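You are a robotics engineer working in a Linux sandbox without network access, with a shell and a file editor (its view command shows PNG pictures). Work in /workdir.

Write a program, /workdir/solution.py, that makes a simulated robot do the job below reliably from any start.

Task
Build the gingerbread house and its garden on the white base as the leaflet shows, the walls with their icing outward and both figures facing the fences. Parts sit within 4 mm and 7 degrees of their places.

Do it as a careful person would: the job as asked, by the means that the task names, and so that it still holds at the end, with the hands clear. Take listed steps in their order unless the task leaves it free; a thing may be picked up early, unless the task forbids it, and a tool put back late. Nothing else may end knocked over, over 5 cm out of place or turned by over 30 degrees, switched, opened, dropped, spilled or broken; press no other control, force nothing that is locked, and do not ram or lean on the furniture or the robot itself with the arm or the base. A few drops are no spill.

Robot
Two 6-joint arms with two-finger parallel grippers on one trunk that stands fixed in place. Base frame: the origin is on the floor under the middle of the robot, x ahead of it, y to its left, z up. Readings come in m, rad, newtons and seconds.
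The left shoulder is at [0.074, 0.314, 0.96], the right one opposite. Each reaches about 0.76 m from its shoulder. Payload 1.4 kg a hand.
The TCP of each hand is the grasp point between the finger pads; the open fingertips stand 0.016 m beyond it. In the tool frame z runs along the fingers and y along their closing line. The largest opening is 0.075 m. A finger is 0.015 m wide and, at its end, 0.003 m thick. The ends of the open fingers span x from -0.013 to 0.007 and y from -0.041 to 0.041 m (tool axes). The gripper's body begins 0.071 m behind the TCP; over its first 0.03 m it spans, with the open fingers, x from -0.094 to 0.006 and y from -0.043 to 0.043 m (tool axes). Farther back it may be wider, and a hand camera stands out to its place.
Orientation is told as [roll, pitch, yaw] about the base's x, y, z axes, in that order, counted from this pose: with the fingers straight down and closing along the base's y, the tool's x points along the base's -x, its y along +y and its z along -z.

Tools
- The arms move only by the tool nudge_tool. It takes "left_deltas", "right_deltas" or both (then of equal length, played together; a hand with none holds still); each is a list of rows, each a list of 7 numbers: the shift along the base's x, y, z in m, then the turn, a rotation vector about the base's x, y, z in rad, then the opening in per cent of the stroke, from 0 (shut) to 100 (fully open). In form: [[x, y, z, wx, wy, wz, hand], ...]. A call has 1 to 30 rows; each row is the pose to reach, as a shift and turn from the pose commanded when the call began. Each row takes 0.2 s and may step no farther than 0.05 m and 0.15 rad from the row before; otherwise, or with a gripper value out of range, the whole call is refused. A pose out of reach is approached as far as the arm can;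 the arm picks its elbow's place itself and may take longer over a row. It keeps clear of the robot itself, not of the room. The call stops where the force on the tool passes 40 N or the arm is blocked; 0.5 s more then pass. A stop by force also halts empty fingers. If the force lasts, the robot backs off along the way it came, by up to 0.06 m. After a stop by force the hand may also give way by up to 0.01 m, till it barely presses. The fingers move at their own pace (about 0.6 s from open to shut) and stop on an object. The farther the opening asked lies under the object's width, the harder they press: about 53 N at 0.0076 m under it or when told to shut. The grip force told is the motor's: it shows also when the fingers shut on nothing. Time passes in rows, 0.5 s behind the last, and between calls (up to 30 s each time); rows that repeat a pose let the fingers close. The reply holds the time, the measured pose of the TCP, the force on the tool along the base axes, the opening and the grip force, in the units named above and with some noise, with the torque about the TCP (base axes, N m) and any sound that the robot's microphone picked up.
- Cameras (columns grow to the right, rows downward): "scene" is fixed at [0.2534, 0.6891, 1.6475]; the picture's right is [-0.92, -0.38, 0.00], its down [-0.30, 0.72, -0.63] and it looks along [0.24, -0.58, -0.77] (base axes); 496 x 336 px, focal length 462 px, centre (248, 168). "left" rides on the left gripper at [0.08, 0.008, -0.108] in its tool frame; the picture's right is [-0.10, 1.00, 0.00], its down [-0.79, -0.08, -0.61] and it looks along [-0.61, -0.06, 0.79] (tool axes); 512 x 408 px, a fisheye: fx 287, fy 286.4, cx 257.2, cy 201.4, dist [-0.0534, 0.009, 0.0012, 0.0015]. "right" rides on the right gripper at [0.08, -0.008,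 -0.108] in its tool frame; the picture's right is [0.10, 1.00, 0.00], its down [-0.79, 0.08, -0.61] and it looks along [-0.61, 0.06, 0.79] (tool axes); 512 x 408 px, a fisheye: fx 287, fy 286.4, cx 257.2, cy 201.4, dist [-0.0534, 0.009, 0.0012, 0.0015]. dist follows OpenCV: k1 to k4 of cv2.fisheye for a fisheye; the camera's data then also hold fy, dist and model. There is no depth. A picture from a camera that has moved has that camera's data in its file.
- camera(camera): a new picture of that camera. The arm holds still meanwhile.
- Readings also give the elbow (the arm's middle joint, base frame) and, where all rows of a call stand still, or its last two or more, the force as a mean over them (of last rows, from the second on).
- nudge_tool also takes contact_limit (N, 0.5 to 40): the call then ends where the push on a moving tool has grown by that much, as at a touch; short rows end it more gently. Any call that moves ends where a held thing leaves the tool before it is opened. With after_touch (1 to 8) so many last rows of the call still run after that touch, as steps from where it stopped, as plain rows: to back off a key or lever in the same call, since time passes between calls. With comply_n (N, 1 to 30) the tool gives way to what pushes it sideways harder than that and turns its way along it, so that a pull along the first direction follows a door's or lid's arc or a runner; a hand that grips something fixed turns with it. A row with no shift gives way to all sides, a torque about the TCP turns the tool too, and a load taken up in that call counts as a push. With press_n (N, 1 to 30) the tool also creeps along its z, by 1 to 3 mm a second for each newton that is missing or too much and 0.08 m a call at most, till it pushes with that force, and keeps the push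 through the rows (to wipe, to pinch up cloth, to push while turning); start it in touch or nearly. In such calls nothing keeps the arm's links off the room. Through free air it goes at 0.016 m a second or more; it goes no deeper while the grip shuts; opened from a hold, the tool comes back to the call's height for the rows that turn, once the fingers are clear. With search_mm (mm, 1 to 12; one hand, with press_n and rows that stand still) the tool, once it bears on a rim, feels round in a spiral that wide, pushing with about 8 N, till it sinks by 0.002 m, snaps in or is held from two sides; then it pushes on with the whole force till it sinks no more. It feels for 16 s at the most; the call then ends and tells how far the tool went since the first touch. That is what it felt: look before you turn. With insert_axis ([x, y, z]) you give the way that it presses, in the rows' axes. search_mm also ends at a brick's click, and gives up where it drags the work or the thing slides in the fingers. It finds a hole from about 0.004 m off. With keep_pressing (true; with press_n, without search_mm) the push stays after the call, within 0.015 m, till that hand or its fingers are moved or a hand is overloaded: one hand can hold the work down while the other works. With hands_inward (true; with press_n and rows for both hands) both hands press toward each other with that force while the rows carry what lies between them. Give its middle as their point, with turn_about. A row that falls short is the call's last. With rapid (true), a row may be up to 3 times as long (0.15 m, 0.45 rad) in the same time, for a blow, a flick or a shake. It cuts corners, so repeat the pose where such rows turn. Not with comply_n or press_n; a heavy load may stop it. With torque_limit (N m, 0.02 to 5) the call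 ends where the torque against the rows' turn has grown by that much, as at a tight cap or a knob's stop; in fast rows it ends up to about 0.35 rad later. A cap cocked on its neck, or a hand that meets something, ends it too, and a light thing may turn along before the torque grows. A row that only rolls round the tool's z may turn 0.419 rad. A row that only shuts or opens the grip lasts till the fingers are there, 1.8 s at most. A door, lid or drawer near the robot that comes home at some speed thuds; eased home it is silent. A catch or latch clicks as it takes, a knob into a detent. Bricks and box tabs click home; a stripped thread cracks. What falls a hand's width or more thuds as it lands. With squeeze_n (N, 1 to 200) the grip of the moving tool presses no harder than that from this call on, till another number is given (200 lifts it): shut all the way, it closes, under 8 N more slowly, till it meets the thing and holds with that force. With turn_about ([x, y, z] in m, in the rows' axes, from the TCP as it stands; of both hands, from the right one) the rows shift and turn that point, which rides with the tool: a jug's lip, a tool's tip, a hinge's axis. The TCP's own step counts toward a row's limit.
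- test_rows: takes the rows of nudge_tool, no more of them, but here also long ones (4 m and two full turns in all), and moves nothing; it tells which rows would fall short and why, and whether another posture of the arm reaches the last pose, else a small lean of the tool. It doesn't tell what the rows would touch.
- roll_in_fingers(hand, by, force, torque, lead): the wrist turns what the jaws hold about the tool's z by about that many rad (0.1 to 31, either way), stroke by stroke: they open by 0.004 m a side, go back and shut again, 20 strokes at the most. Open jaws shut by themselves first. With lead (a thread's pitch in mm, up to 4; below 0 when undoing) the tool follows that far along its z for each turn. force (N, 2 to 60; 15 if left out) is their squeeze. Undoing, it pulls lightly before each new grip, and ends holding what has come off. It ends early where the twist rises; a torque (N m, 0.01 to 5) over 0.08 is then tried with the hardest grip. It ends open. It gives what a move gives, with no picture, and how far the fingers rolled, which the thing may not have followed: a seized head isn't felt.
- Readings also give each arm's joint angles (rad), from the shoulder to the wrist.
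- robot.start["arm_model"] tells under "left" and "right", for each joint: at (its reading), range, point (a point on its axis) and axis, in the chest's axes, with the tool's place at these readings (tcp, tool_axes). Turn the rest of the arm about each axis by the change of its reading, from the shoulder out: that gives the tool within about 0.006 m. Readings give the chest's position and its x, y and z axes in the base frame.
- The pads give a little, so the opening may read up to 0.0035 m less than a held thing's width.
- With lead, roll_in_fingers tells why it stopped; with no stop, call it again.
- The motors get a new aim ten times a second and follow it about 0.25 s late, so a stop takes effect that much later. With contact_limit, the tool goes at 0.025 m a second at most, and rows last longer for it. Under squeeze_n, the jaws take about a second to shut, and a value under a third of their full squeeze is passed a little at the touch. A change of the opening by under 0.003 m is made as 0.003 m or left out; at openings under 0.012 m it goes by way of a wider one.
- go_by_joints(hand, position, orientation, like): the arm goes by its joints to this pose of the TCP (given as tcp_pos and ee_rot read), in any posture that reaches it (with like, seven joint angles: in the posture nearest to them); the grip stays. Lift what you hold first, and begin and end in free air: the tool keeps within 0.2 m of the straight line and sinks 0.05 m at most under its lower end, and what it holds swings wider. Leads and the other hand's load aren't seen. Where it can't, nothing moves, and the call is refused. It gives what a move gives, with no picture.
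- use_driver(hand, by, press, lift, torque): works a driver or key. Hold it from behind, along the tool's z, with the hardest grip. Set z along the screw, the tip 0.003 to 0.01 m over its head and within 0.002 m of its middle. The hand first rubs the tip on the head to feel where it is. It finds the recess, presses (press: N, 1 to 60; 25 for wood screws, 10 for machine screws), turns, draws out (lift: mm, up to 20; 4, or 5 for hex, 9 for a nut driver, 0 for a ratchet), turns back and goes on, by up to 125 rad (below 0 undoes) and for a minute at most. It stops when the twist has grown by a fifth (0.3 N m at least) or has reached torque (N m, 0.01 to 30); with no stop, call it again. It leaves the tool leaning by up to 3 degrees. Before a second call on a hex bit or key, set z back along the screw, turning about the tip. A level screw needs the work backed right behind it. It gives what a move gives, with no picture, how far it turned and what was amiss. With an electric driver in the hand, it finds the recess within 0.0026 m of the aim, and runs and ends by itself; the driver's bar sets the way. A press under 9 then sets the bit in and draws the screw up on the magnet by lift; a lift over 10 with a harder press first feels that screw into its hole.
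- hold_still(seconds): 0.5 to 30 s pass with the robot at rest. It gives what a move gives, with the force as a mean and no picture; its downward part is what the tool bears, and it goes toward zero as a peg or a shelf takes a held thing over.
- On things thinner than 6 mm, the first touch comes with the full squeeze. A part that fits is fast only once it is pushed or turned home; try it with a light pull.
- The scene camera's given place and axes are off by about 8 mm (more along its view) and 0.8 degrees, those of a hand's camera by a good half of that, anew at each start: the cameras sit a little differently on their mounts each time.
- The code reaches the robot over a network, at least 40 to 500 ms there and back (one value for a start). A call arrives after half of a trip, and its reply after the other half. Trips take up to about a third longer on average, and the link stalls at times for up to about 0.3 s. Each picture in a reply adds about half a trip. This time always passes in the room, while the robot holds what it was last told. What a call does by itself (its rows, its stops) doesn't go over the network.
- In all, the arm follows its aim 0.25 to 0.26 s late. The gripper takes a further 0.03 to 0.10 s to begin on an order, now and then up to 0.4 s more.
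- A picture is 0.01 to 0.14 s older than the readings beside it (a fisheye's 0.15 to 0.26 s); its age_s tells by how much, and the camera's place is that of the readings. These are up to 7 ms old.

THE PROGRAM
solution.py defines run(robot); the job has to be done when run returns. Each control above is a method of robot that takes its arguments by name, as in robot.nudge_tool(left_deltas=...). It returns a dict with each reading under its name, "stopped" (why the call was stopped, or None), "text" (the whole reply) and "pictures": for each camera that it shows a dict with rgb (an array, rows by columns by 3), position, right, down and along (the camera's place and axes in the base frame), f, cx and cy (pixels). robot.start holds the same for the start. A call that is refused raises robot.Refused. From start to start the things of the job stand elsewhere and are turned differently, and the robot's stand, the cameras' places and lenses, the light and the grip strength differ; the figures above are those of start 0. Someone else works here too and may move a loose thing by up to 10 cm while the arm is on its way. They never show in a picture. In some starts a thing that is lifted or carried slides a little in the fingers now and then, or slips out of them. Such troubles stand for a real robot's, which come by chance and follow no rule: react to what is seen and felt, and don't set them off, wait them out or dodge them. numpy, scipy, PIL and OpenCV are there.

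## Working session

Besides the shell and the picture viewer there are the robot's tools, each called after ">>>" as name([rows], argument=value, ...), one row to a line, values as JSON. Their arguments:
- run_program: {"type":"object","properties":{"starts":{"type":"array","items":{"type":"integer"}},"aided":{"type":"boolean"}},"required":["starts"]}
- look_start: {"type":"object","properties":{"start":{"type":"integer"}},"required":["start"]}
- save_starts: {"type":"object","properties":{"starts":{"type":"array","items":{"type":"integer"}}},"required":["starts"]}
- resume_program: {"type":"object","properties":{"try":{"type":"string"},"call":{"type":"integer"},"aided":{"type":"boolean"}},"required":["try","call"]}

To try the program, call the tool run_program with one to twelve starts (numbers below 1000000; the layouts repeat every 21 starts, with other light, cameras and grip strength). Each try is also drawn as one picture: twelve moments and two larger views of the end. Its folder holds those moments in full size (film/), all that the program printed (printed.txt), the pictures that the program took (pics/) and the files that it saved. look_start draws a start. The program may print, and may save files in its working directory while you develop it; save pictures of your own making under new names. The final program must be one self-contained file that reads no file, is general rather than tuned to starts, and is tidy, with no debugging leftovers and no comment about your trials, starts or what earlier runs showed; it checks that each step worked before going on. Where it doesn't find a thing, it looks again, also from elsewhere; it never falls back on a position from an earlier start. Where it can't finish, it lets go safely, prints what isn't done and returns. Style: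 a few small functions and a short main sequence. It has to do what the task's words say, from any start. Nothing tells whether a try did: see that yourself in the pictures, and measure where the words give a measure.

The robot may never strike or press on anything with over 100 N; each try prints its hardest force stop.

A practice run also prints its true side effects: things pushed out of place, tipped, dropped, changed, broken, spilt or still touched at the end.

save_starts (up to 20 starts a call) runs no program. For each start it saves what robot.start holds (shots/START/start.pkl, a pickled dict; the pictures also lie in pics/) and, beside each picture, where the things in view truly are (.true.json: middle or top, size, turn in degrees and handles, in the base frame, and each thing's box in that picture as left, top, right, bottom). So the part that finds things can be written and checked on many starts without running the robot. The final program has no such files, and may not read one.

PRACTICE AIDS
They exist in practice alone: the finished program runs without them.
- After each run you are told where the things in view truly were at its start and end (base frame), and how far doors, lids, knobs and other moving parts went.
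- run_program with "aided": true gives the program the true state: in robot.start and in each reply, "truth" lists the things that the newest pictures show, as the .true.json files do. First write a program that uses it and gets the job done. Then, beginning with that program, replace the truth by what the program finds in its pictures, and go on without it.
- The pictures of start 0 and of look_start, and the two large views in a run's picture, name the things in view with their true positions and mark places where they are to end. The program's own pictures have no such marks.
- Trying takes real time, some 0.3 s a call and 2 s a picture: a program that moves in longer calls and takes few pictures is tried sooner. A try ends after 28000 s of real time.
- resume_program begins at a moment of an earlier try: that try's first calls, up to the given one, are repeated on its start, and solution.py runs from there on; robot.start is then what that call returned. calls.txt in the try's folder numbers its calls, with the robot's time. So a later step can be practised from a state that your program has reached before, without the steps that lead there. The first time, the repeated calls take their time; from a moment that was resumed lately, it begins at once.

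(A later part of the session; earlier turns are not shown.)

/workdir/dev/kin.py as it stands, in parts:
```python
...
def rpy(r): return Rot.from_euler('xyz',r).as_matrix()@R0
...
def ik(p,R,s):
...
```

>>> run_program(starts=[11,3])

```text
start 11: the program ran to its end; ended at 78 s after 70 calls; force stops 0; side effects: none; picture: runs/007_start11/film.png
truly, at the start (base frame, m): gingerbread gable middle [0.535, 0.245, 0.807], turned -90.0 degrees; gingerbread wall middle [0.425, 0.245, 0.784], turned -90.0 degrees; gingerbread roof panel middle [0.437, -0.248, 0.764], turned 0.0 degrees; gingerbread figure middle [0.31, 0.287, 0.787], turned -90.0 degrees; wafer fence middle [0.28, 0.055, 0.772], turned -90.0 degrees; gingerbread gable middle [0.48, 0.245, 0.807], turned -90.0 degrees; gingerbread wall middle [0.37, 0.245, 0.784], turned -90.0 degrees; gingerbread roof panel middle [0.567, -0.23, 0.764], turned -71.0 degrees; gingerbread figure middle [0.31, 0.203, 0.787], turned -90.0 degrees; wafer fence middle [0.28, -0.055, 0.772], turned -90.0 degrees; chocolate chimney middle [0.344, -0.194, 0.772], turned 81.0 degrees; forked tree half middle [0.28, -0.165, 0.792], turned -90.0 degrees; pointed tree half middle [0.28, -0.268, 0.799], turned -90.0 degrees; peppermint stick middle [0.35, -0.285, 0.787], turned -90.0 degrees; pastry board middle [0.42, 0.0, 0.754], turned -90.0 degrees; grooved house base middle [0.46, 0.0, 0.763], turned -90.0 degrees
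truly, at the end (base frame, m): gingerbread gable middle [0.535, 0.245, 0.807], turned -90.0 degrees; gingerbread wall middle [0.425, 0.245, 0.784], turned -90.0 degrees; gingerbread roof panel middle [0.437, -0.248, 0.764], turned 0.0 degrees; gingerbread figure middle [0.31, 0.287, 0.787], turned -90.0 degrees; wafer fence middle [0.28, 0.055, 0.772], turned -90.0 degrees; gingerbread gable middle [0.48, 0.245, 0.807], turned -90.0 degrees; gingerbread wall middle [0.37, 0.245, 0.784], turned -90.0 degrees; gingerbread roof panel middle [0.567, -0.23, 0.764], turned -71.0 degrees; gingerbread figure middle [0.31, 0.203, 0.787], turned -90.0 degrees; wafer fence middle [0.28, -0.055, 0.772], turned -90.0 degrees; chocolate chimney middle [0.344, -0.194, 0.772], turned 81.0 degrees; forked tree half middle [0.28, -0.165, 0.792], turned -90.0 degrees; pointed tree half middle [0.28, -0.268, 0.799], turned -90.0 degrees; peppermint stick middle [0.35, -0.285, 0.787], turned -90.0 degrees; grooved house base middle [0.46, 0.0, 0.763], turned -90.0 degrees; pastry board middle [0.42, 0.0, 0.754], turned -90.0 degrees
8.1 -12.5] [10. 16. -3.] [2.9, -2.0, -1.4] 22.1 0.62 0.0
1 1 [  1.3  10.7 -12.1] [10. 16. -3.] [4.5, -2.7, -0.6] 22.9 0.49 0.93
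1 -1 [  0.9  10.3 -12.6] [10. 17. -3.] [-1.8, 0.3, -1.3] 23.9 0.47 0.0
1 -1 [  0.6   9.8 -12.4] [10. 16. -5.] [1.2, 0.3, -1.4] 24.7 0.45 0.0
1 -1 [  0.3   9.3 -12.3] [10. 16. -5.] [-0.1, 0.1, -1.3] 25.5 0.44 1.04
1 -1 [  0.9   7.5 -11.2] [ 9. 12. -7.] [-3.2, 2.0, -0.6] 26.5 0.49 0.0
1 -1 [ 2.1  5.9 -9.4] [ 6.  9. -9.] [-1.3, 0.4, 0.2] 27.3 0.58 0.0
1 -1 [ 2.7  3.7 -8. ] [  5.   3. -11.] [-1.4, 1.2, 0.0] 28.1 0.4 0.97
2 1 [ 3.7  2.9 -6.8] [  3.   0. -12.] [-1.7, 0.8, -0.9] 29.0 0.67 0.0
2 1 [ 3.8  2.7 -6.6] [  3.   0. -12.] [-0.5, 2.4, -1.0] 29.8 0.44 0.0
2 1 [ 3.2  2.9 -5.9] [  4.   3. -12.] [-1.6, 0.6, -1.2] 30.6 0.42 1.03
2 1 [ 3.1  3.1 -5.5] [  4.   5. -14.] [-0.1, 1.0, -1.2] 31.6 0.49 0.0
2 1 [ 2.9  3.1 -4.8] [  6.   9. -13.] [0.1, 0.9, -1.8] 32.4 0.71 0.0
2 1 [ 1.6  3.7 -4.5] [ 10.  14. -13.] [0.0, -0.1, -1.0] 33.2 0.46 1.04
2 -1 [ 1.6  3.6 -4.6] [ 10.  14. -13.] [0.0, 0.1, -0.8] 34.2 0.51 0.0
2 -1 [ 1.6  3.6 -4.5] [ 10.  14. -13.] [1.0, -0.3, -1.7] 35.0 0.44 0.0
2 -1 [ 1.6  3.6 -4.6] [ 10.  14. -13.] [1.5, -0.7, -0.6] 35.8 0.46 1.0
2 -1 [ 1.8  3.2 -4.5] [ 10.  12. -13.] [1.1, -0.1, -0.7] 36.8 0.57 0.0
2 -1 [ 2.6  2.7 -4.6] [  8.   8. -13.] [-0.3, 0.0, -0.3] 37.5 0.64 0.0
2 -1 [ 4.3  1.7 -3.4] [  3.   0. -12.] [1.5, 0.4, 0.4] 38.4 0.47 1.02
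dither 0.003 [0.004, 0, 0] [10.  -0.8  1. ] [ -4. -14. -12.] [-0.8, -0.1, 0.1] 41.7 1.66 0.0
dither 0.003 [-0.004, 0, 0] [ 4.7  0.6 -4.6] [  0.  -2. -14.] [1.2, 0.3, 0.6] 45.1 1.72 0.0
dither 0.003 [0, 0.004, 0] [ 2.7  4.3 -8.3] [  4.   7. -10.] [0.5, -0.2, -0.2] 48.3 1.82 0.0
dither 0.003 [0, -0.004, 0] [ 4.9  0.3 -4.5] [ -2.  -4. -13.] [1.5, 0.4, -0.7] 51.5 1.6 0.0
dither 0.006 [0.004, 0, 0] [ 9.8 -1.  -0.3] [ -4. -10. -12.] [-0.8, 0.6, -0.2] 54.7 1.87 0.0
dither 0.006 [-0.004, 0, 0] [ 4.  -0.3 -6.4] [  0.  -0. -10.] [1.3, -0.4, 0.6] 57.9 1.57 0.0
dither 0.006 [0, 0.004, 0] [ 2.7  4.6 -9.7] [  5.   7. -10.] [0.5, -1.0, -1.5] 61.1 1.84 0.0
dither 0.006 [0, -0.004, 0] [ 3.9  1.  -6.6] [ -0.   1. -13.] [-0.4, 0.7, -0.2] 64.3 1.63 0.0
dither 0.01 [0.004, 0, 0] [ 8.6  1.1 -4. ] [-3. -4. -8.] [-0.7, 1.0, -0.8] 67.5 1.99 1.04
dither 0.01 [-0.004, 0, 0] [ 3.3 -0.1 -7.5] [ 2.  3. -9.] [0.6, -0.5, -0.9] 71.0 1.84 1.21
dither 0.01 [0, 0.004, 0] [ 2.8  5.5 -9.5] [ 5.  7. -9.] [-0.5, 0.7, -1.6] 74.4 1.78 1.06
dither 0.01 [0, -0.004, 0] [ 4.7 -0.3 -3.6] [ -3.  -5. -12.] [0.5, -0.7, 0.1] 77.7 2.11 1.3

start 3: the program ran to its end; ended at 105 s after 70 calls; force stops 0; side effects: none; picture: runs/007_start3/film.png
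truly, at the start (base frame, m): gingerbread gable middle [0.635, 0.195, 0.807], turned -90.0 degrees; gingerbread wall middle [0.525, 0.195, 0.784], turned -90.0 degrees; gingerbread roof panel middle [0.537, -0.298, 0.764], turned 0.0 degrees; gingerbread figure middle [0.41, 0.237, 0.787], turned -90.0 degrees; wafer fence middle [0.38, 0.005, 0.772], turned -90.0 degrees; gingerbread gable middle [0.58, 0.195, 0.807], turned -90.0 degrees; gingerbread wall middle [0.47, 0.195, 0.784], turned -90.0 degrees; gingerbread roof panel middle [0.647, -0.298, 0.764], turned 0.0 degrees; gingerbread figure middle [0.41, 0.153, 0.787], turned -90.0 degrees; wafer fence middle [0.38, -0.105, 0.772], turned -90.0 degrees; chocolate chimney middle [0.416, -0.354, 0.772], turned -84.0 degrees; forked tree half middle [0.38, -0.215, 0.792], turned -90.0 degrees; pointed tree half middle [0.38, -0.318, 0.799], turned -90.0 degrees; peppermint stick middle [0.45, -0.335, 0.787], turned -90.0 degrees; pastry board middle [0.52, -0.05, 0.754], turned -90.0 degrees; grooved house base middle [0.56, -0.05, 0.763], turned -90.0 degrees
truly, at the end (base frame, m): gingerbread gable middle [0.635, 0.195, 0.807], turned -90.0 degrees; gingerbread wall middle [0.525, 0.195, 0.784], turned -90.0 degrees; gingerbread roof panel middle [0.537, -0.298, 0.764], turned 0.0 degrees; gingerbread figure middle [0.41, 0.237, 0.787], turned -90.0 degrees; wafer fence middle [0.38, 0.005, 0.772], turned -90.0 degrees; gingerbread gable middle [0.58, 0.195, 0.807], turned -90.0 degrees; gingerbread wall middle [0.47, 0.195, 0.784], turned -90.0 degrees; gingerbread roof panel middle [0.647, -0.298, 0.764], turned 0.0 degrees; gingerbread figure middle [0.41, 0.153, 0.787], turned -90.0 degrees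; wafer fence middle [0.38, -0.105, 0.772], turned -90.0 degrees; chocolate chimney middle [0.416, -0.354, 0.772], turned -84.0 degrees; forked tree half middle [0.38, -0.215, 0.792], turned -90.0 degrees; pointed tree half middle [0.38, -0.318, 0.799], turned -90.0 degrees; peppermint stick middle [0.45, -0.335, 0.787], turned -90.0 degrees; pastry board middle [0.52, -0.05, 0.754], turned -90.0 degrees; grooved house base middle [0.56, -0.05, 0.763], turned -90.0 degrees
[10. 18.  1.] [2.6, -2.4, -0.6] 31.3 0.69 0.0
1 1 [  0.7   7.  -14.4] [10. 18.  1.] [2.6, -2.0, -0.9] 32.4 0.62 0.0
1 1 [ -0.1  10.3 -15.4] [11. 18.  2.] [4.6, -3.3, -0.2] 33.5 0.6 1.28
1 -1 [ -0.4   9.9 -15.5] [12. 20.  0.] [1.8, -0.8, -0.7] 35.4 0.69 0.0
1 -1 [ -0.8   8.9 -15.2] [12. 20. -2.] [1.5, 0.1, -0.8] 36.5 0.55 0.0
1 -1 [ -1.3   8.  -15.2] [12. 20. -3.] [-1.5, 0.8, -0.8] 37.7 0.62 1.22
1 -1 [ -0.7   5.8 -13.5] [ 8. 14. -5.] [-0.9, 1.1, -1.0] 39.5 0.86 0.0
1 -1 [ -0.6   3.8 -12.5] [ 7. 13. -7.] [-1.9, 1.0, -0.7] 40.7 0.82 0.0
1 -1 [  0.7   1.3 -10.4] [ 3.  8. -7.] [-1.0, 1.9, -0.1] 41.8 0.63 1.25
2 1 [ 1.2  1.  -9.2] [ 2.  6. -8.] [2.5, -1.6, -1.1] 43.7 0.8 0.0
2 1 [ 0.9  0.9 -9.4] [ 1.  8. -8.] [-1.0, 1.0, -1.7] 44.9 0.75 0.0
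2 1 [ 0.6  1.  -8.9] [ 4.  9. -8.] [-1.3, 1.4, -1.8] 46.0 0.86 1.22
2 1 [ 0.3  1.2 -8.6] [ 4. 11. -8.] [0.6, 0.3, -1.3] 47.8 0.69 0.0
2 1 [ 0.1  1.2 -7.8] [ 5. 15. -9.] [1.3, -0.3, -1.4] 49.0 0.64 0.0
2 1 [ 0.   1.5 -6.7] [ 7. 16. -8.] [0.2, 0.1, -3.0] 50.2 0.66 1.41
2 -1 [ 0.1  1.3 -6.7] [ 7. 16. -8.] [-0.5, 1.1, -1.6] 52.1 0.89 0.0
2 -1 [ 0.1  1.1 -6.7] [ 7. 16. -8.] [-0.4, -0.2, -0.2] 53.3 0.65 0.0
2 -1 [ 0.1  1.  -6.7] [ 7. 16. -8.] [0.2, 0.1, 0.5] 54.5 0.63 1.16
2 -1 [ 0.   0.8 -6.3] [ 6. 15. -8.] [0.4, 0.4, -1.7] 56.4 0.66 0.0
2 -1 [ 1.1  0.3 -6. ] [ 4. 11. -8.] [-0.2, 0.5, -0.5] 57.5 0.74 0.0
2 -1 [ 2.7 -0.5 -5. ] [-0.  2. -9.] [0.2, -0.1, 0.8] 58.7 0.61 1.18
dither 0.003 [0.004, 0, 0] [ 7.3 -1.5 -1.7] [-6. -8. -6.] [-0.5, 0.1, 0.9] 62.9 1.91 0.0
dither 0.003 [-0.004, 0, 0] [ 2.3 -0.6 -6.7] [-2.  4. -7.] [-1.8, 0.0, 0.4] 66.5 2.02 0.0
dither 0.003 [0, 0.004, 0] [ 1.6  1.8 -9.1] [-1.  5. -6.] [0.1, -0.6, -0.2] 70.2 1.95 0.0
dither 0.003 [0, -0.004, 0] [ 2.4 -0.4 -6.5] [-2.  2. -6.] [0.0, 0.1, 0.1] 73.7 2.06 0.0
dither 0.006 [0.004, 0, 0] [ 6.8 -2.4 -2.3] [-8. -6. -7.] [0.0, -0.5, 0.1] 77.3 1.83 0.0
dither 0.006 [-0.004, 0, 0] [ 1.6 -1.5 -8. ] [-3.  4. -6.] [0.3, 0.7, -0.4] 80.8 2.33 0.0
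dither 0.006 [0, 0.004, 0] [  1.6   2.7 -10.6] [ 1.  8. -4.] [0.7, 0.6, -0.5] 84.4 1.91 0.0
dither 0.006 [0, -0.004, 0] [ 2.2 -1.5 -7.1] [-3.  4. -7.] [0.8, -0.1, -0.2] 87.9 2.14 0.0
dither 0.01 [0.004, 0, 0] [ 6.8 -2.7 -4.3] [-6. -2. -6.] [-1.8, 0.6, 0.8] 91.5 2.31 1.55
dither 0.01 [-0.004, 0, 0] [ 2.4 -1.8 -8.8] [-3.  4. -5.] [1.1, 0.3, -1.2] 95.8 2.2 1.22
dither 0.01 [0, 0.004, 0] [ 1.8  3.4 -9.7] [-2.  7. -4.] [3.0, -1.8, -1.1] 100.0 2.19 1.44
dither 0.01 [0, -0.004, 0] [ 2.4 -2.6 -6.1] [-7.  1. -8.] [0.9, -0.4, 0.0] 104.3 2.0 1.15
```

```bash
cd /workdir; ls -la --time-style=full-iso runs/00[78]*/ | head -30
```

```text
runs/007_start11/:
total 12048
drwxr-xr-x 4 agent agent     4096 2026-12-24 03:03:03.096038940 +0000 .
drwxr-xr-x 9 agent agent     4096 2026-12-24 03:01:52.804042097 +0000 ..
-rw-r--r-- 1 agent agent     1385 1970-01-01 00:00:00.000000000 +0000 calls.txt
drwxr-xr-x 2 agent agent     4096 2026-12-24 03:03:03.088038940 +0000 film
-rw-r--r-- 1 agent agent  1535196 1970-01-01 00:00:00.000000000 +0000 film.png
-rw-r--r-- 1 agent agent 10770458 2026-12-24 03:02:55.236039293 +0000 log.pkl
drwxr-xr-x 2 agent agent     4096 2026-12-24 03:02:55.206734283 +0000 pics
-rw-r--r-- 1 agent agent     3775 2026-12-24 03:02:55.212039294 +0000 printed.txt
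-rw-r--r-- 1 agent agent     1299 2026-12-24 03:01:52.810376670 +0000 solution.py

runs/007_start3/:
total 12004
drwxr-xr-x 4 agent agent     4096 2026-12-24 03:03:15.420038386 +0000 .
drwxr-xr-x 9 agent agent     4096 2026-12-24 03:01:52.804042097 +0000 ..
-rw-r--r-- 1 agent agent     1391 1970-01-01 00:00:00.000000000 +0000 calls.txt
drwxr-xr-x 2 agent agent     4096 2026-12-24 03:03:15.412038387 +0000 film
-rw-r--r-- 1 agent agent  1490800 1970-01-01 00:00:00.000000000 +0000 film.png
-rw-r--r-- 1 agent agent 10770218 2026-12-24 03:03:07.188038756 +0000 log.pkl
drwxr-xr-x 2 agent agent     4096 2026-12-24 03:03:07.171231227 +0000 pics
-rw-r--r-- 1 agent agent     3705 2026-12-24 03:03:07.176038757 +0000 printed.txt
-rw-r--r-- 1 agent agent     1299 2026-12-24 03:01:49.971533424 +0000 solution.py
```

```bash
cd /workdir; cat > tmp/a.py <<'E'
import sys;sys.path.insert(0,'dev')
from kin import *
import pickle
np.set_printoptions(precision=1,suppress=True,linewidth=160)
for st in (11,):
    log=pickle.load(open(f'runs/007_start{st}/log.pkl','rb'));s0=pickle.load(open(f'shots/{st}/start.pkl','rb'))
    p=np.array(s0['left_tcp_pos']);R=rpy(s0['left_ee_rot']);pm,Rm=p.copy(),R.copy();qp=None
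    for e in log:
        if e[1]!='left' or e[0]=='snap':continue
        if e[0]=='go': p=p+e[2]-pm;R=e[3]@Rm.T@R;r=e[4]
        else: p=p+np.array(e[2][-1][:3]);r=e[3]
        pm=np.array(r['left_tcp_pos']);Rm=rpy(r['left_ee_rot'])
        qc=ik(p,R,1)[0];qm=ik(pm,Rm,1)[0]
        if qp is None or e[0]=='go': qp=qm
        print((qc-qp)*1000,(qm-qp)*1000,(qc-qm)*1000)
E
python3 tmp/a.py
```

```text
[  0.   17.6   4.1 -22.5   5.3   3.7] [0. 0. 0. 0. 0. 0.] [  0.   17.6   4.1 -22.5   5.3   3.7]
[ -6.3  18.6 -15.9  -7.7  -9.7 -13.7] [0. 0. 0. 0. 0. 0.] [ -6.3  18.6 -15.9  -7.7  -9.7 -13.7]
[ -6.3  18.6 -15.9  -7.7  -9.7 -13.7] [-0.5  1.2 -1.9  2.4 -1.1  0.1] [ -5.8  17.4 -13.9 -10.2  -8.5 -13.8]
[ -6.3  18.6 -15.9  -7.7  -9.7 -13.7] [-0.6  1.5 -2.5  2.7 -1.2  0. ] [ -5.7  17.1 -13.4 -10.4  -8.5 -13.7]
[ -8.4  24.7 -26.7  -2.9 -10.8 -15.3] [-2.2  7.3 -9.5  0.6 -0.4 -2.3] [ -6.2  17.4 -17.2  -3.5 -10.4 -13. ]
[-10.4  30.9 -37.6   2.  -12.  -17. ] [ -5.4  18.  -27.6   2.5  -2.5  -5.5] [ -5.   12.9 -10.1  -0.5  -9.5 -11.5]
[-12.4  37.  -48.6   7.  -13.2 -18.6] [ -6.8  21.3 -38.7   2.7  -3.   -6.9] [ -5.6  15.7  -9.9   4.3 -10.2 -11.8]
[-14.4  43.2 -59.7  12.  -14.3 -20.3] [ -6.5  27.5 -45.4   1.3  -0.9  -5.5] [ -7.9  15.7 -14.3  10.7 -13.5 -14.7]
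[-16.4  49.5 -70.9  17.1 -15.5 -21.9] [-10.6  33.8 -56.9   5.9  -5.1  -8.8] [ -5.8  15.6 -14.   11.2 -10.4 -13.1]
[-18.4  55.8 -82.2  22.2 -16.6 -23.5] [-10.1  40.3 -69.3  10.5  -3.1  -9. ] [ -8.3  15.5 -12.9  11.7 -13.5 -14.5]
[-16.4  49.5 -70.9  17.1 -15.5 -21.9] [-10.2  40.4 -70.   11.1  -3.2  -9.1] [ -6.2   9.1  -0.9   6.  -12.3 -12.8]
[-14.4  43.2 -59.7  12.  -14.3 -20.3] [ -9.8  39.8 -69.3  11.   -2.9  -8.8] [ -4.6   3.4   9.6   1.  -11.4 -11.5]
[-12.4  37.  -48.6   7.  -13.2 -18.6] [-10.   39.1 -61.4  10.3  -3.9  -9. ] [-2.4 -2.1 12.7 -3.3 -9.3 -9.7]
[-10.4  30.9 -37.6   2.  -12.  -17. ] [ -8.9  39.  -50.7  11.3  -2.5  -7.9] [-1.4 -8.1 13.  -9.3 -9.5 -9. ]
[ -8.4  24.7 -26.7  -2.9 -10.8 -15.3] [ -8.9  38.4 -39.9  11.1  -3.8  -8.9] [  0.6 -13.7  13.2 -14.   -7.   -6.4]
[ -6.3  18.6 -15.9  -7.7  -9.7 -13.7] [ -8.2  36.6 -26.2   4.8  -3.2  -7.9] [  1.9 -18.   10.3 -12.5  -6.5  -5.8]
[-10.2  15.5 -10.3  -9.9 -11.9 -16.8] [ -9.1  37.1 -23.1   3.1  -4.5  -8.1] [ -1.  -21.6  12.8 -13.   -7.4  -8.7]
[-14.1  12.3  -4.8 -12.  -14.1 -20. ] [-11.   33.2  -9.3  -3.9  -6.7 -12.5] [ -3.1 -20.9   4.5  -8.1  -7.4  -7.5]
[-18.    9.2   0.7 -14.1 -16.4 -23.2] [-11.9  31.5  -4.9  -6.6  -7.2 -13.3] [ -6.  -22.3   5.6  -7.5  -9.1  -9.9]
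[-21.9   6.1   6.  -16.1 -18.6 -26.4] [-15.4  24.8   3.9  -7.5 -10.7 -17.6] [ -6.5 -18.7   2.2  -8.6  -8.   -8.8]
[-25.8   3.1  11.4 -18.1 -20.9 -29.6] [-16.7  24.3   4.3  -8.3  -9.9 -17.2] [ -9.1 -21.2   7.1  -9.8 -11.  -12.4]
[-29.7   0.1  16.6 -20.1 -23.2 -32.8] [-22.1  20.4   9.2  -9.  -12.9 -21.7] [ -7.7 -20.4   7.4 -11.  -10.3 -11.1]
[-25.8   3.1  11.4 -18.1 -20.9 -29.6] [-21.   21.3   9.6  -9.5 -12.7 -20.6] [ -4.8 -18.3   1.7  -8.6  -8.2  -9. ]
[-21.9   6.1   6.  -16.1 -18.6 -26.4] [-19.8  20.5  10.5 -10.4 -12.8 -21.6] [ -2.  -14.4  -4.4  -5.7  -5.9  -4.8]
[-18.    9.2   0.7 -14.1 -16.4 -23.2] [-18.6  20.2  10.6 -10.3 -12.1 -20.5] [  0.6 -11.  -10.   -3.8  -4.3  -2.7]
[-14.1  12.3  -4.8 -12.  -14.1 -20. ] [-15.5  20.6   6.6 -10.6 -10.3 -19.7] [  1.4  -8.3 -11.4  -1.4  -3.9  -0.3]
[-10.2  15.5 -10.3  -9.9 -11.9 -16.8] [-14.4  21.2  -0.5  -8.4 -12.2 -19.5] [ 4.2 -5.8 -9.8 -1.5  0.3  2.7]
[ -6.3  18.6 -15.9  -7.7  -9.7 -13.7] [-10.4  20.8  -3.9 -10.5  -9.6 -19.4] [  4.   -2.2 -12.    2.7  -0.    5.7]
[ -6.3  15.  -18.4  -1.6  -9.7 -13.7] [-10.   21.1  -8.1  -9.9 -10.1 -19.8] [  3.7  -6.1 -10.3   8.3   0.5   6.2]
[ -6.3  11.4 -21.1   4.6  -9.7 -13.7] [ -9.7  21.3  -9.4  -8.8  -9.9 -19.6] [  3.4  -9.9 -11.6  13.5   0.3   6. ]
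[ -6.3   7.9 -23.8  10.9  -9.7 -13.7] [ -9.6  19.6 -10.8  -2.7 -10.1 -18.8] [  3.3 -11.7 -12.9  13.6   0.5   5.1]
[ -6.3   4.4 -26.5  17.1  -9.7 -13.7] [-10.5  19.5 -13.2   1.6 -12.5 -20.6] [  4.2 -15.1 -13.3  15.5   2.9   7. ]
[ -6.3   1.  -29.3  23.4  -9.7 -13.7] [-10.3  20.  -19.1  11.3 -12.1 -19.4] [  4.  -19.1 -10.2  12.    2.5   5.8]
[ -6.3  -2.5 -32.2  29.7  -9.7 -13.7] [ -9.9  18.  -19.7  20.  -11.3 -19.6] [  3.6 -20.4 -12.5   9.6   1.6   5.9]
[ -6.3   1.  -29.3  23.4  -9.7 -13.7] [ -9.7  18.3 -19.9  19.8 -11.2 -19.4] [  3.4 -17.4  -9.4   3.6   1.5   5.8]
[ -6.3   4.4 -26.5  17.1  -9.7 -13.7] [ -9.7  18.2 -20.   20.1 -11.2 -19.4] [  3.4 -13.7  -6.5  -3.    1.5   5.8]
[ -6.3   7.9 -23.8  10.9  -9.7 -13.7] [ -9.7  18.3 -19.9  19.8 -11.2 -19.4] [  3.4 -10.4  -3.9  -9.    1.5   5.8]
[ -6.3  11.4 -21.1   4.6  -9.7 -13.7] [ -8.8  18.3 -19.7  17.8  -9.9 -19.2] [  2.5  -6.9  -1.4 -13.2   0.2   5.5]
[ -6.3  15.  -18.4  -1.6  -9.7 -13.7] [ -8.5  19.2 -18.9  11.8  -9.5 -19.1] [  2.2  -4.2   0.4 -13.3  -0.2   5.5]
[ -6.3  18.6 -15.9  -7.7  -9.7 -13.7] [ -8.3  18.6 -18.9   3.3  -9.1 -18.4] [  2.    0.1   3.1 -11.1  -0.5   4.8]
[-10.4  30.9 -37.6   2.  -12.  -17. ] [ -9.3  23.1 -39.    2.9  -9.7 -18.7] [-1.1  7.8  1.4 -0.9 -2.3  1.7]
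[ -6.3  18.6 -15.9  -7.7  -9.7 -13.7] [ -7.6  22.2 -18.   -4.6 -11.6 -18.3] [ 1.3 -3.5  2.2 -3.2  2.   4.6]
[-14.1  12.3  -4.8 -12.  -14.1 -20. ] [-12.2  22.2  -5.9  -6.7 -12.  -18.2] [-1.8 -9.9  1.1 -5.3 -2.1 -1.8]
[ -6.3  18.6 -15.9  -7.7  -9.7 -13.7] [ -7.3  21.5 -16.1  -8.6 -11.3 -16.9] [ 1.  -2.9  0.2  0.9  1.7  3.2]
[-10.4  30.9 -37.6   2.  -12.  -17. ] [ -9.4  27.2 -41.9   5.1 -11.3 -17.7] [-1.   3.7  4.3 -3.1 -0.8  0.7]
[ -6.3  18.6 -15.9  -7.7  -9.7 -13.7] [ -4.9  25.4 -16.2  -8.3  -8.6 -12.2] [-1.4 -6.7  0.3  0.5 -1.1 -1.4]
[-14.1  12.3  -4.8 -12.  -14.1 -20. ] [-12.6  24.6  -4.2 -10.3 -11.9 -19.4] [ -1.4 -12.2  -0.6  -1.7  -2.2  -0.6]
[ -6.3  18.6 -15.9  -7.7  -9.7 -13.7] [ -7.9  24.2 -13.7  -8.4 -12.4 -16.9] [ 1.6 -5.6 -2.2  0.7  2.7  3.2]
[-10.4  30.9 -37.6   2.  -12.  -17. ] [-12.2  29.9 -32.9  -0.5 -12.2 -16.8] [ 1.9  0.9 -4.7  2.6  0.2 -0.2]
[ -6.3  18.6 -15.9  -7.7  -9.7 -13.7] [ -4.4  26.8 -15.4  -7.1  -7.6 -11.1] [-1.9 -8.1 -0.5 -0.6 -2.  -2.6]
[-14.1  12.3  -4.8 -12.  -14.1 -20. ] [-14.3  23.   -2.3 -10.6 -12.3 -20. ] [  0.3 -10.7  -2.5  -1.4  -1.8  -0. ]
[ -6.3  18.6 -15.9  -7.7  -9.7 -13.7] [ -5.9  19.5 -15.8  -8.2 -10.5 -15.2] [-0.4 -0.9 -0.1  0.5  0.9  1.5]
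```

```bash
cd /workdir; cat > tmp/a.py <<'E'
import sys;sys.path.insert(0,'dev')
from kin import *
import pickle
np.set_printoptions(precision=0,suppress=True,linewidth=200)
for run in ('004_start11','005_start11'):
    log=pickle.load(open(f'runs/{run}/log.pkl','rb'));s0=pickle.load(open(f'shots/11/start.pkl','rb'))
    p=np.array(s0['left_tcp_pos']);R=rpy(s0['left_ee_rot']);pm,Rm=p.copy(),R.copy();qp=None
    for e in log:
        if e[1]!='left' or e[0]=='snap':continue
        d=e[2]-pm;w=Rot.from_matrix(e[3]@Rm.T).as_rotvec()
        p=p+d;R=e[3]@Rm.T@R;r=e[4]
        pm=np.array(r['left_tcp_pos']);Rm=rpy(r['left_ee_rot'])
        qc=ik(p,R,1)[0];qm=ik(pm,Rm,1)[0]
        print(d*1000,w*1000,'| off',(p-pm)*1000,Rot.from_matrix(R@Rm.T).as_rotvec()*1000,(qc-qm)*1000,r['left_wrist_force'],r['left_torque'])
    print()
E
python3 tmp/a.py
```

```text
[  16. -155.  -95.] [-9.  9.  2.] | off [ 5. -4. -4.] [-4. -3.  6.] [ -1.  23. -17. -11.  -2.   5.] [-4.1, 4.2, -0.6] [0.05, 0.04, -0.07]
[  5.  -4. -84.] [-4. -3.  6.] | off [-2.  2. -8.] [3. 9. 8.] [ -4.  16.  13. -20.  -2.   4.] [0.4, 0.4, 2.1] [0.07, 0.08, -0.06]
[ -7.   6. -26.] [ 7. 12.  2.] | off [-2.  1. -6.] [ 5. 12.  3.] [-1. 20.  1. -8. -2.  2.] [0.5, -1.0, 1.2] [0.02, 0.09, -0.01]
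[12. -1.  2.] [ 2.  3. -5.] | off [ 0.  2. -3.] [ 8. 17. -6.] [ -5.  21. -19.  16.  -2. -11.] [-2.9, 0.8, 1.2] [-0.08, -0.06, 0.03]
[12.  1.  3.] [ 3.  5. -9.] | off [10.  1. -2.] [ -4. -16.  -6.] [-12.  16. -21. -11.   5. -17.] [-4.9, 1.2, 0.7] [-0.02, -0.07, 0.05]
[12. -1.  1.] [-12. -33.   0.] | off [20. -1. -3.] [-11. -66.   9.] [-16.   7. -15. -54.  24.  -7.] [-4.0, -0.7, -0.5] [-0.03, -0.07, -0.01]
[12. -1. -0.] [ -7. -50.  14.] | off [32. -2. -3.] [ -14. -119.   21.] [-20.  -1. -10. -99.  49.   1.] [-5.7, -0.9, 1.6] [0.03, -0.04, -0.02]
[12. -1. -0.] [ -3. -53.  12.] | off [44. -3. -3.] [ -17. -170.   30.] [ -23.   -5.   -8. -142.   72.    5.] [-7.9, -0.7, 2.0] [-0.05, -0.05, 0.01]
[12. -1.  0.] [ -3. -51.   9.] | off [55. -4. -2.] [ -18. -215.   37.] [ -26.   -5.  -13. -177.   94.    5.] [-6.9, -1.0, 4.9] [0.03, -0.06, -0.02]
[-15.  -1.   3.] [ -1. -45.   7.] | off [40. -4.  2.] [ -11. -173.   27.] [ -11.  -15.    2. -140.   83.    7.] [-2.5, -2.1, 3.9] [-0.02, -0.03, -0.02]
[-15.  -1. 104.] [ 7. 42. -9.] | off [ 4. -1.  6.] [  3. -18.   8.] [  2.  -7. -17.  11.  14.   8.] [-0.8, 1.6, -2.0] [-0.08, -0.04, -0.06]
[-107.  148.    4.] [ 15. 155. -20.] | off [-5.  2. -1.] [-10.   8.  -6.] [ -9. -12.  17.  -0. -12. -14.] [3.7, -2.3, 0.2] [0.06, -0.03, 0.08]
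[  -8.    3. -111.] [-14.  26. -12.] | off [-2. -1. -2.] [-8. 12. -2.] [  0.  12.   0.  -3. -11.  -2.] [0.0, -1.0, 2.2] [0.03, 0.09, 0.05]
[12. -3. -1.] [2. 4. 3.] | off [-1. -2. -1.] [-3. 12. -1.] [ 3. 11. -7.  7. -6.  2.] [-2.4, 0.1, 0.6] [0.03, -0.06, -0.02]
[12. -0.  1.] [ 5. -0.  1.] | off [-1.  1. -0.] [ 2. 14. -0.] [-3. 10. -8. 12. -1. -4.] [-2.1, -0.4, 0.4] [0.02, -0.06, 0.0]
[12.  2.  0.] [5. 2. 1.] | off [ 6.  2. -1.] [  4. -10.  -1.] [ -8.  10. -14.  -5.   6.  -9.] [-3.5, -0.2, 0.0] [0.03, -0.07, 0.05]
[12.  1. -0.] [  2. -24.  -1.] | off [17.  3. -1.] [  9. -52.  -6.] [ -9.   8. -20. -38.  19. -15.] [-4.3, -1.7, 0.8] [0.03, -0.03, 0.03]
[12.  1. -0.] [  5. -42.  -5.] | off [28.  3. -2.] [ 16. -99.  -7.] [-10.   4. -22. -77.  34. -16.] [-6.6, -1.9, 3.4] [0.04, -0.09, 0.01]
[12.  1. -1.] [  7. -47.  -0.] | off [40.  4. -2.] [  22. -148.   -2.] [ -13.    0.  -21. -121.   50.  -15.] [-5.6, -1.6, 3.5] [-0.01, 0.03, 0.03]
[-28.   1.   4.] [  7. -49.   5.] | off [14. -2.  2.] [  7. -67.   5.] [  9. -16.   1. -49.  22.  11.] [2.6, 0.0, -1.3] [-0.02, 0.09, -0.02]
[-25.  -6. 125.] [-16.  81.   6.] | off [ 3. -1.  7.] [ -6. -11.   4.] [ -1. -10. -21.  19.  -3.   4.] [-1.7, 1.1, -1.0] [0.01, -0.08, 0.0]

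[  16. -235.  -95.] [-9.  9.  2.] | off [ 1. -7. -6.] [-4. -5.  4.] [ 11.  18.  -6. -18.   0.  15.] [-3.8, 4.7, -0.9] [0.03, -0.01, -0.07]
[  6.  -7. -86.] [-4. -5.  4.] | off [-4. -0. -9.] [8. 5. 4.] [  7.  16.  14. -21.   3.  11.] [0.0, 0.8, 1.5] [0.06, 0.06, -0.05]
[ -4.   6. -26.] [12. 10.  0.] | off [-2. -0. -8.] [10.  4.  0.] [  6.  20.   4. -13.   5.   6.] [0.3, -0.5, 1.0] [0.01, 0.08, -0.01]
[31.  0.  1.] [ 2. -1. -4.] | off [23.  0. -5.] [-11. -66.   3.] [-22.  13. -19. -51.  35. -17.] [-6.9, 1.1, 0.9] [0.06, -0.11, 0.02]
[-5.  1.  4.] [-21. -70.   4.] | off [17.  1. -0.] [  5. -82.  12.] [ -7. -14.  12. -56.  57.   3.] [0.6, -3.1, 2.4] [0.03, 0.01, -0.02]
[35.  1.  5.] [ 16. -16.   7.] | off [45. -0. -2.] [ -17. -152.   24.] [ -34.    3.  -26. -106.   83.  -10.] [-5.8, -1.4, -0.2] [-0.03, 0.06, -0.04]
[-13.  -1.  -2.] [-21. -70.  15.] | off [33. -2. -2.] [  -0. -135.   27.] [-14.  -1.  -4. -98.  88.   7.] [-0.4, -4.0, 3.4] [0.06, -0.02, -0.05]
[43. -1. -0.] [16. 17.  0.] | off [64. -5. -8.] [ -32. -217.   27.] [ -40.   22.  -46. -168.  108.  -14.] [-13.0, 2.0, 4.2] [-0.04, -0.03, 0.01]
[-24.  -3.  -5.] [-33. -82.   4.] | off [ 41.  -8. -10.] [ -26. -178.   37.] [ -12.   10.   17. -179.   97.   15.] [-3.4, -1.3, 10.9] [-0.01, -0.06, 0.03]
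[48. -3. -3.] [ 9. 38.  5.] | off [ 85. -10. -16.] [ -58. -306.   37.] [ -47.   31.  -43. -268.  138.  -11.] [-16.5, 3.2, 9.2] [0.01, -0.06, 0.05]
[-31.  -2.  -3.] [ -37. -127.    2.] | off [ 57. -13. -15.] [ -42. -231.   55.] [ -17.   36.    4. -243.  121.   18.] [-7.1, -0.9, 15.3] [0.09, -0.07, 0.01]
[-28.  77. 100.] [24. 73. 13.] | off [0. 7. 2.] [13. -8.  2.] [ -9. -16.  13.   2.  13. -10.] [2.4, -2.2, -0.3] [-0.1, 0.0, 0.01]
[-127.  164.   18.] [ 47. 224. -52.] | off [-4. -1.  2.] [-5. 11. -1.] [ 4. -7. -1. 18. -7.  2.] [1.5, -0.9, 0.2] [0.06, -0.05, 0.02]
[   6.   -8. -104.] [-17.  20.  -0.] | off [-5. -2. -4.] [-7.  7.  0.] [  7.   9.  17. -21.  -8.   7.] [-1.1, 0.9, 1.3] [0.03, 0.03, -0.03]
[34. -1. -7.] [-2. -4.  2.] | off [15. -1. -4.] [-17. -49.  -0.] [-12.  11. -11. -51.  -6. -12.] [-4.3, -0.7, 5.6] [0.08, -0.13, -0.02]
[-15.   1.   1.] [-10. -56.  -1.] | off [ 4. -0.  2.] [ -7. -25.  -0.] [ -4. -16.   6. -16.  -2.  -5.] [3.1, -0.5, 1.1] [0.04, 0.03, 0.0]
[44.  1.  6.] [10. 24.  0.] | off [40. -1. -1.] [  -5. -137.   -2.] [ -10.    1.  -37. -100.   21.  -11.] [-8.5, 0.0, 0.4] [-0.06, 0.01, 0.06]
[-20.  -1.  -3.] [   2. -112.   -2.] | off [23. -1. -2.] [  7. -97.   2.] [  4.  -1.  -1. -91.  27.   3.] [0.7, -0.5, 2.8] [0.04, 0.06, -0.03]
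[58. -0. -0.] [12. 40.  4.] | off [76. -2. -5.] [  -8. -278.    2.] [ -15.   -1.  -55. -219.   43.  -11.] [-13.8, -0.5, 4.5] [-0.03, -0.11, 0.03]
[-32.  -1.   1.] [ -15. -181.    3.] | off [49. -3. -1.] [   9. -203.   13.] [   7.    1.   -1. -197.   52.   11.] [-2.9, -0.3, 11.8] [0.0, 0.06, 0.0]
[-27.  -1. 125.] [17. 75.  6.] | off [3. 1. 7.] [  5. -12.   2.] [ -3.  -8. -23.  20.   7.  -2.] [1.1, 1.9, -3.2] [-0.02, -0.09, -0.09]
```

```bash
cd /workdir; cat > tmp/a.py <<'E'
import sys;sys.path.insert(0,'dev')
import kin,pickle,numpy as np,glob
from kin import *
np.set_printoptions(precision=5,suppress=True,linewidth=200)
out=[]
for i in range(20):
    s0=pickle.load(open(f'shots/{i}/start.pkl','rb'))
    for n in ('left','right'):
        m=s0['arm_model'][n];P=np.array(m['point']);A=np.array(m['axis']);q=np.array(m['at']);Rt=np.array(m['tool_axes'])
        # W: closest point of axes 5,6
        t=np.linalg.lstsq(np.c_[A[5],-A[6]],P[6]-P[5],rcond=None)[0];W=P[5]+t[0]*A[5]
        f=P[4]-P[3];u=P[3]-P[1]
        ang=lambda v:np.arctan2(np.hypot(v[0],v[1])*np.sign(v[:2]@(P[4]-P[0])[:2]),v[2])
        out.append([np.hypot(*(P[1]-P[0])[:2]),np.linalg.norm(u),np.linalg.norm(f),np.linalg.norm(W-P[4]),q[1]-ang(u),q[1]+q[3]-ang(f),q[1]+q[3]+q[4]-ang(W-P[4]),*(Rt@(np.array(m['tcp'])-W)),*P[0][[0]],abs(P[0][1]),P[1][2]])
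out=np.array(out);print(out.mean(0),out.std(0),sep='\n')
E
python3 tmp/a.py
```

```text
[ 0.02     0.264    0.25224  0.07399 -0.       0.24017  1.41368  0.04399  0.       0.16631  0.06     0.3      0.     ]
[0.00003 0.00002 0.00004 0.00004 0.00017 0.00017 2.62366 0.00004 0.00004 0.00004 0.      0.      0.     ]
```

```bash
cd /workdir; mkdir -p src; cat > src/p0_head.py <<'E'
"""Builds the gingerbread house and its garden as the leaflet shows."""
import itertools

import cv2
import numpy as np
from scipy.spatial.transform import Rotation

MM = 0.001
DEG = np.pi / 180
X, Y, Z = np.eye(3)


class Trouble(Exception):
    """A step did not work out."""


# ---------------------------------------------------------------- poses

def pose(place=(0, 0, 0), turn=(0, 0, 0)):
    """4 x 4 pose(s) from place(s) and rotation vector(s)."""
    place, turn = np.broadcast_arrays(np.asarray(place, float), np.asarray(turn, float))
    out = np.zeros(place.shape[:-1] + (4, 4))
    out[..., :3, :3] = Rotation.from_rotvec(turn.reshape(-1, 3).copy()).as_matrix().reshape(out.shape[:-2] + (3, 3))
    out[..., :3, 3] = place
    out[..., 3, 3] = 1
    return out


def spin(axis, angle):
    return pose(turn=np.multiply.outer(angle, axis))


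def inv(t):
    out = np.zeros_like(t)
    out[..., :3, :3] = np.swapaxes(t[..., :3, :3], -1, -2)
    out[..., :3, 3] = -np.einsum('...ji,...j->...i', t[..., :3, :3], t[..., :3, 3])
    out[..., 3, 3] = 1
    return out


def apply(t, points):
    return np.asarray(points) @ np.swapaxes(t[..., :3, :3], -1, -2) + t[..., None, :3, 3]


def at(t, point):
    return t[..., :3, :3] @ np.asarray(point, float) + t[..., :3, 3]


def rotvec(t):
    return Rotation.from_matrix(t[..., :3, :3]).as_rotvec()


def unit(v):
    return v / (np.linalg.norm(v, axis=-1, keepdims=True) + 1e-12)


def blend(a, b, share):
    """Poses on the straight way from pose a to pose b."""
    share = np.asarray(share, float)[..., None]
    out = pose(turn=share * rotvec(b @ inv(a))) @ a
    out[..., :3, 3] = a[:3, 3] + share * (b[:3, 3] - a[:3, 3])
    return out


def gap(a, b):
    """Distance and angle between two poses."""
    d = inv(a) @ b
    return np.linalg.norm(d[:3, 3]), np.linalg.norm(rotvec(d))

E
cat > src/p1_kin.py <<'E'

# ---------------------------------------------------------------- the arms' kinematics

UPPER_ARM, FOREARM, WRIST, ELBOW_ZERO = 0.264, 0.25224, 0.074, 0.24017
FLANGE = pose((0.044, 0, 0.1663))
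FINGERS_DOWN = spin(Y, np.pi)
JOINT_MIN = np.array([-2.58, -1.53, 0.45, -1.535, 0.15, -2.059])
JOINT_MAX = np.array([3.01, 2.05, 3.05, 1.535, 2.99, 2.059])


def shoulder(side):
    return np.array([0.06, 0.3 * side, 0.96])


def links(q, side):
    """Shoulder, elbow, first wrist joint and wrist centre; side is 1 for the left arm, -1 for the right."""
    out = np.stack([np.cos(q[..., 0]), -side * np.sin(q[..., 0]), 0 * q[..., 0]], -1)
    points = [shoulder(side) + 0.02 * out]
    for length, lean in ((UPPER_ARM, q[..., 1]), (FOREARM, q[..., 1] + q[..., 2] - ELBOW_ZERO), (WRIST, q[..., 1:4].sum(-1))):
        points.append(points[-1] + length * (np.sin(lean)[..., None] * out + np.cos(lean)[..., None] * Z))
    return points


def forward(q, side):
    return (pose(links(q, side)[-1], -side * q[..., :1] * Z) @ spin(Y, q[..., 1:4].sum(-1) - np.pi)
            @ spin(X, side * (q[..., 4] - np.pi / 2)) @ spin(Z, side * q[..., 5]) @ FINGERS_DOWN @ FLANGE)


def inverse(t, side):
    """Joint angles for tool pose(s), and the reach to spare in m (negative when out of reach)."""
    wrist = t @ inv(FLANGE) @ FINGERS_DOWN
    v = wrist[..., :3, 3] - shoulder(side)
    heading = np.arctan2(v[..., 1], v[..., 0])
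    m = spin(Z, -heading) @ wrist
    lean = np.arctan2(m[..., 0, 2], m[..., 2, 2]) + np.pi
    r = np.hypot(v[..., 0], v[..., 1]) - 0.02 - WRIST * np.sin(lean)
    h = v[..., 2] - WRIST * np.cos(lean)
    bend = np.arccos(np.clip((r * r + h * h - UPPER_ARM ** 2 - FOREARM ** 2) / (2 * UPPER_ARM * FOREARM), -1, 1))
    lift = np.arctan2(r, h) - np.arctan2(FOREARM * np.sin(bend), UPPER_ARM + FOREARM * np.cos(bend))
    q = np.stack([-side * heading, lift, bend + ELBOW_ZERO, lean - lift - bend - ELBOW_ZERO,
                  np.pi / 2 - side * np.arcsin(np.clip(m[..., 1, 2], -1, 1)), side * np.arctan2(m[..., 1, 0], m[..., 1, 1])], -1)
    return q, UPPER_ARM + FOREARM - np.hypot(r, h)


def leeway(t, side):
    """How far, in m, tool pose(s) lie within the arm's range; a radian of joint travel counts as 0.15 m."""
    q, spare = inverse(t, side)
    travel = np.minimum(np.delete(q - JOINT_MIN, 2, -1).min(-1), (JOINT_MAX - q).min(-1))
    return np.minimum(spare - 3 * MM, 0.15 * travel)

E
cat > dev/ctl0.py <<'E'
import pickle
np.set_printoptions(precision=1,suppress=True,linewidth=200)
LOG=[]
class Arm:
    def __init__(self, robot, name):
        self.robot, self.name, self.side = robot, name, 1 if name == 'left' else -1
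        self.band = np.array([6,18,12,12,10,10])*MM*np.array([[-1],[1]])
        self.read(robot.start); self.sent=self.tool.copy(); self.aim=self.q.copy(); self.grip=100
    def read(self, reply):
        self.reply=reply
        self.tool=pose(reply[self.name+'_tcp_pos'],Rotation.from_euler('xyz',reply[self.name+'_ee_rot']).as_rotvec())@FINGERS_DOWN
        self.q=inverse(self.tool,self.side)[0]; self.opening=reply[self.name+'_opening']
    def send(self, aims, grips=None, **kw):
        aims=np.clip(aims,JOINT_MIN-[0,0,0.1,0,0,0],JOINT_MAX)
        T=forward(aims,self.side)
        G=np.broadcast_to(self.grip if grips is None else grips,len(T))
        for i in range(0,len(T),30):
            rows=np.c_[T[i:i+30,:3,3]-self.sent[:3,3],rotvec(T[i:i+30]@inv(self.sent)),G[i:i+30]]
            r=self.robot.nudge_tool(**{self.name+'_deltas':rows.tolist()},**kw)
            self.read(r);self.sent=T[i:i+30][-1];self.aim=aims[i:i+30][-1];self.grip=float(G[i:i+30][-1])
            LOG.append(('send',self.name,aims[i:i+30],r))
            if r['stopped'] or 'out of reach' in r['text']: print('STOP',r['text'])
    def follow(self, path, speed=1.0, learn=True, **kw):
        path=np.vstack([self.q,path]); pts=[path[0]]
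        for a,b in zip(path[:-1],path[1:]):
            d,w=gap(forward(a,self.side),forward(b,self.side))
            n=int(max(1,np.ceil(max(d/0.025,w/0.085,abs(b-a).max()/0.1)/speed)))
            pts+=list(a+(b-a)*(np.arange(n)[:,None]+1)/n)
        pts=np.array(pts);lead=np.clip(self.aim-self.q,*self.band);aims=[]
        for a,b in zip(pts[:-1],pts[1:]):
            lead=np.where(b-a>0.0012,self.band[1],np.where(b-a<-0.0012,self.band[0],lead));aims.append(b+lead)
        q0=self.q; last=pts[-1]-pts[-2]
        self.send(np.array(aims),**kw)
        if learn:
            moved=self.q-q0
            for j in range(6):
                if abs(moved[j])>0.003 and abs(last[j])>0.0012:
                    k=int(last[j]>0); self.band[k,j]+=0.4*(np.clip(self.aim[j]-self.q[j],-0.05,0.05)-self.band[k,j])
    def snap(self,tag=''):
        r=self.robot.camera(camera=self.name);LOG.append(('snap',self.name,tag,self.reply,r));return r
    def go(self,T,n=2,**kw):
        q,sp=inverse(T,self.side)
        assert leeway(T,self.side)>0,(T,q,sp)
        for i in range(n): self.follow([q],**kw)
    def err(self,T):
        return np.r_[(self.tool[:3,3]-T[:3,3])*1000,rotvec(self.tool@inv(T))*1000]
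    def jaws(self,g,**kw): self.send(np.array([self.aim]),g,**kw)
def D(p,r=0,pt=0,y=0): return pose(p,Rotation.from_euler('xyz',[r,pt,y],degrees=True).as_rotvec())@FINGERS_DOWN
def dump(): pickle.dump(LOG,open('log.pkl','wb'))
E
cat src/p0_head.py src/p1_kin.py dev/ctl0.py > solution.py; cat >> solution.py <<'E'
def run(robot):
    L=Arm(robot,'left');R=Arm(robot,'right')
    R.go(D([0.27,-0.4,1.0]),1)
    L.go(D([0.35,0.15,0.95],0,-20),1)
    rng=np.random.default_rng(0)
    f=open('out.txt','w')
    for k in range(9):
        T=D(np.array([0.52,0.03,0.85])+rng.normal(size=3)*(0.002 if k%3 else 0.015),-20,-30)
        for i in range(3):
            L.go(T,1);print(k,i,L.err(T),(L.aim-L.q)*1000,file=f)
        L.snap('ctl')
    print(L.band*1000,file=f)
    for g in (60,30,10,0):
        L.jaws(g);L.snap('open');R.jaws(g);R.snap('open')
    L.jaws(30);R.jaws(100)
    for yaw in (0,-60):
        L.go(D([0.36,0.12,0.98],0,0,yaw),1)
        R.go(D([0.40,-0.10,1.06],45,0,90)@spin(Y,0*DEG) if 0 else D([0.40,-0.10,1.04],0,-70,85),1)
        R.snap('hand')
    dump()
E
```

```text
(no output)
```

>>> run_program(starts=[3])

```text
start 3: the program ran to its end; ended at 79 s after 62 calls; force stops 0; side effects: none; picture: runs/008_start3/film.png
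truly, at the start (base frame, m): gingerbread gable middle [0.635, 0.195, 0.807], turned -90.0 degrees; gingerbread wall middle [0.525, 0.195, 0.784], turned -90.0 degrees; gingerbread roof panel middle [0.537, -0.298, 0.764], turned 0.0 degrees; gingerbread figure middle [0.41, 0.237, 0.787], turned -90.0 degrees; wafer fence middle [0.38, 0.005, 0.772], turned -90.0 degrees; gingerbread gable middle [0.58, 0.195, 0.807], turned -90.0 degrees; gingerbread wall middle [0.47, 0.195, 0.784], turned -90.0 degrees; gingerbread roof panel middle [0.647, -0.298, 0.764], turned 0.0 degrees; gingerbread figure middle [0.41, 0.153, 0.787], turned -90.0 degrees; wafer fence middle [0.38, -0.105, 0.772], turned -90.0 degrees; chocolate chimney middle [0.416, -0.354, 0.772], turned -84.0 degrees; forked tree half middle [0.38, -0.215, 0.792], turned -90.0 degrees; pointed tree half middle [0.38, -0.318, 0.799], turned -90.0 degrees; peppermint stick middle [0.45, -0.335, 0.787], turned -90.0 degrees; pastry board middle [0.52, -0.05, 0.754], turned -90.0 degrees; grooved house base middle [0.56, -0.05, 0.763], turned -90.0 degrees
truly, at the end (base frame, m): gingerbread gable middle [0.635, 0.195, 0.807], turned -90.0 degrees; gingerbread wall middle [0.525, 0.195, 0.784], turned -90.0 degrees; gingerbread roof panel middle [0.537, -0.298, 0.764], turned 0.0 degrees; gingerbread figure middle [0.41, 0.237, 0.787], turned -90.0 degrees; wafer fence middle [0.38, 0.005, 0.772], turned -90.0 degrees; gingerbread gable middle [0.58, 0.195, 0.807], turned -90.0 degrees; gingerbread wall middle [0.47, 0.195, 0.784], turned -90.0 degrees; gingerbread roof panel middle [0.647, -0.298, 0.764], turned 0.0 degrees; gingerbread figure middle [0.41, 0.153, 0.787], turned -90.0 degrees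; wafer fence middle [0.38, -0.105, 0.772], turned -90.0 degrees; chocolate chimney middle [0.416, -0.354, 0.772], turned -84.0 degrees; forked tree half middle [0.38, -0.215, 0.792], turned -90.0 degrees; pointed tree half middle [0.38, -0.318, 0.799], turned -90.0 degrees; peppermint stick middle [0.45, -0.335, 0.787], turned -90.0 degrees; pastry board middle [0.52, -0.05, 0.754], turned -90.0 degrees; grooved house base middle [0.56, -0.05, 0.763], turned -90.0 degrees
```

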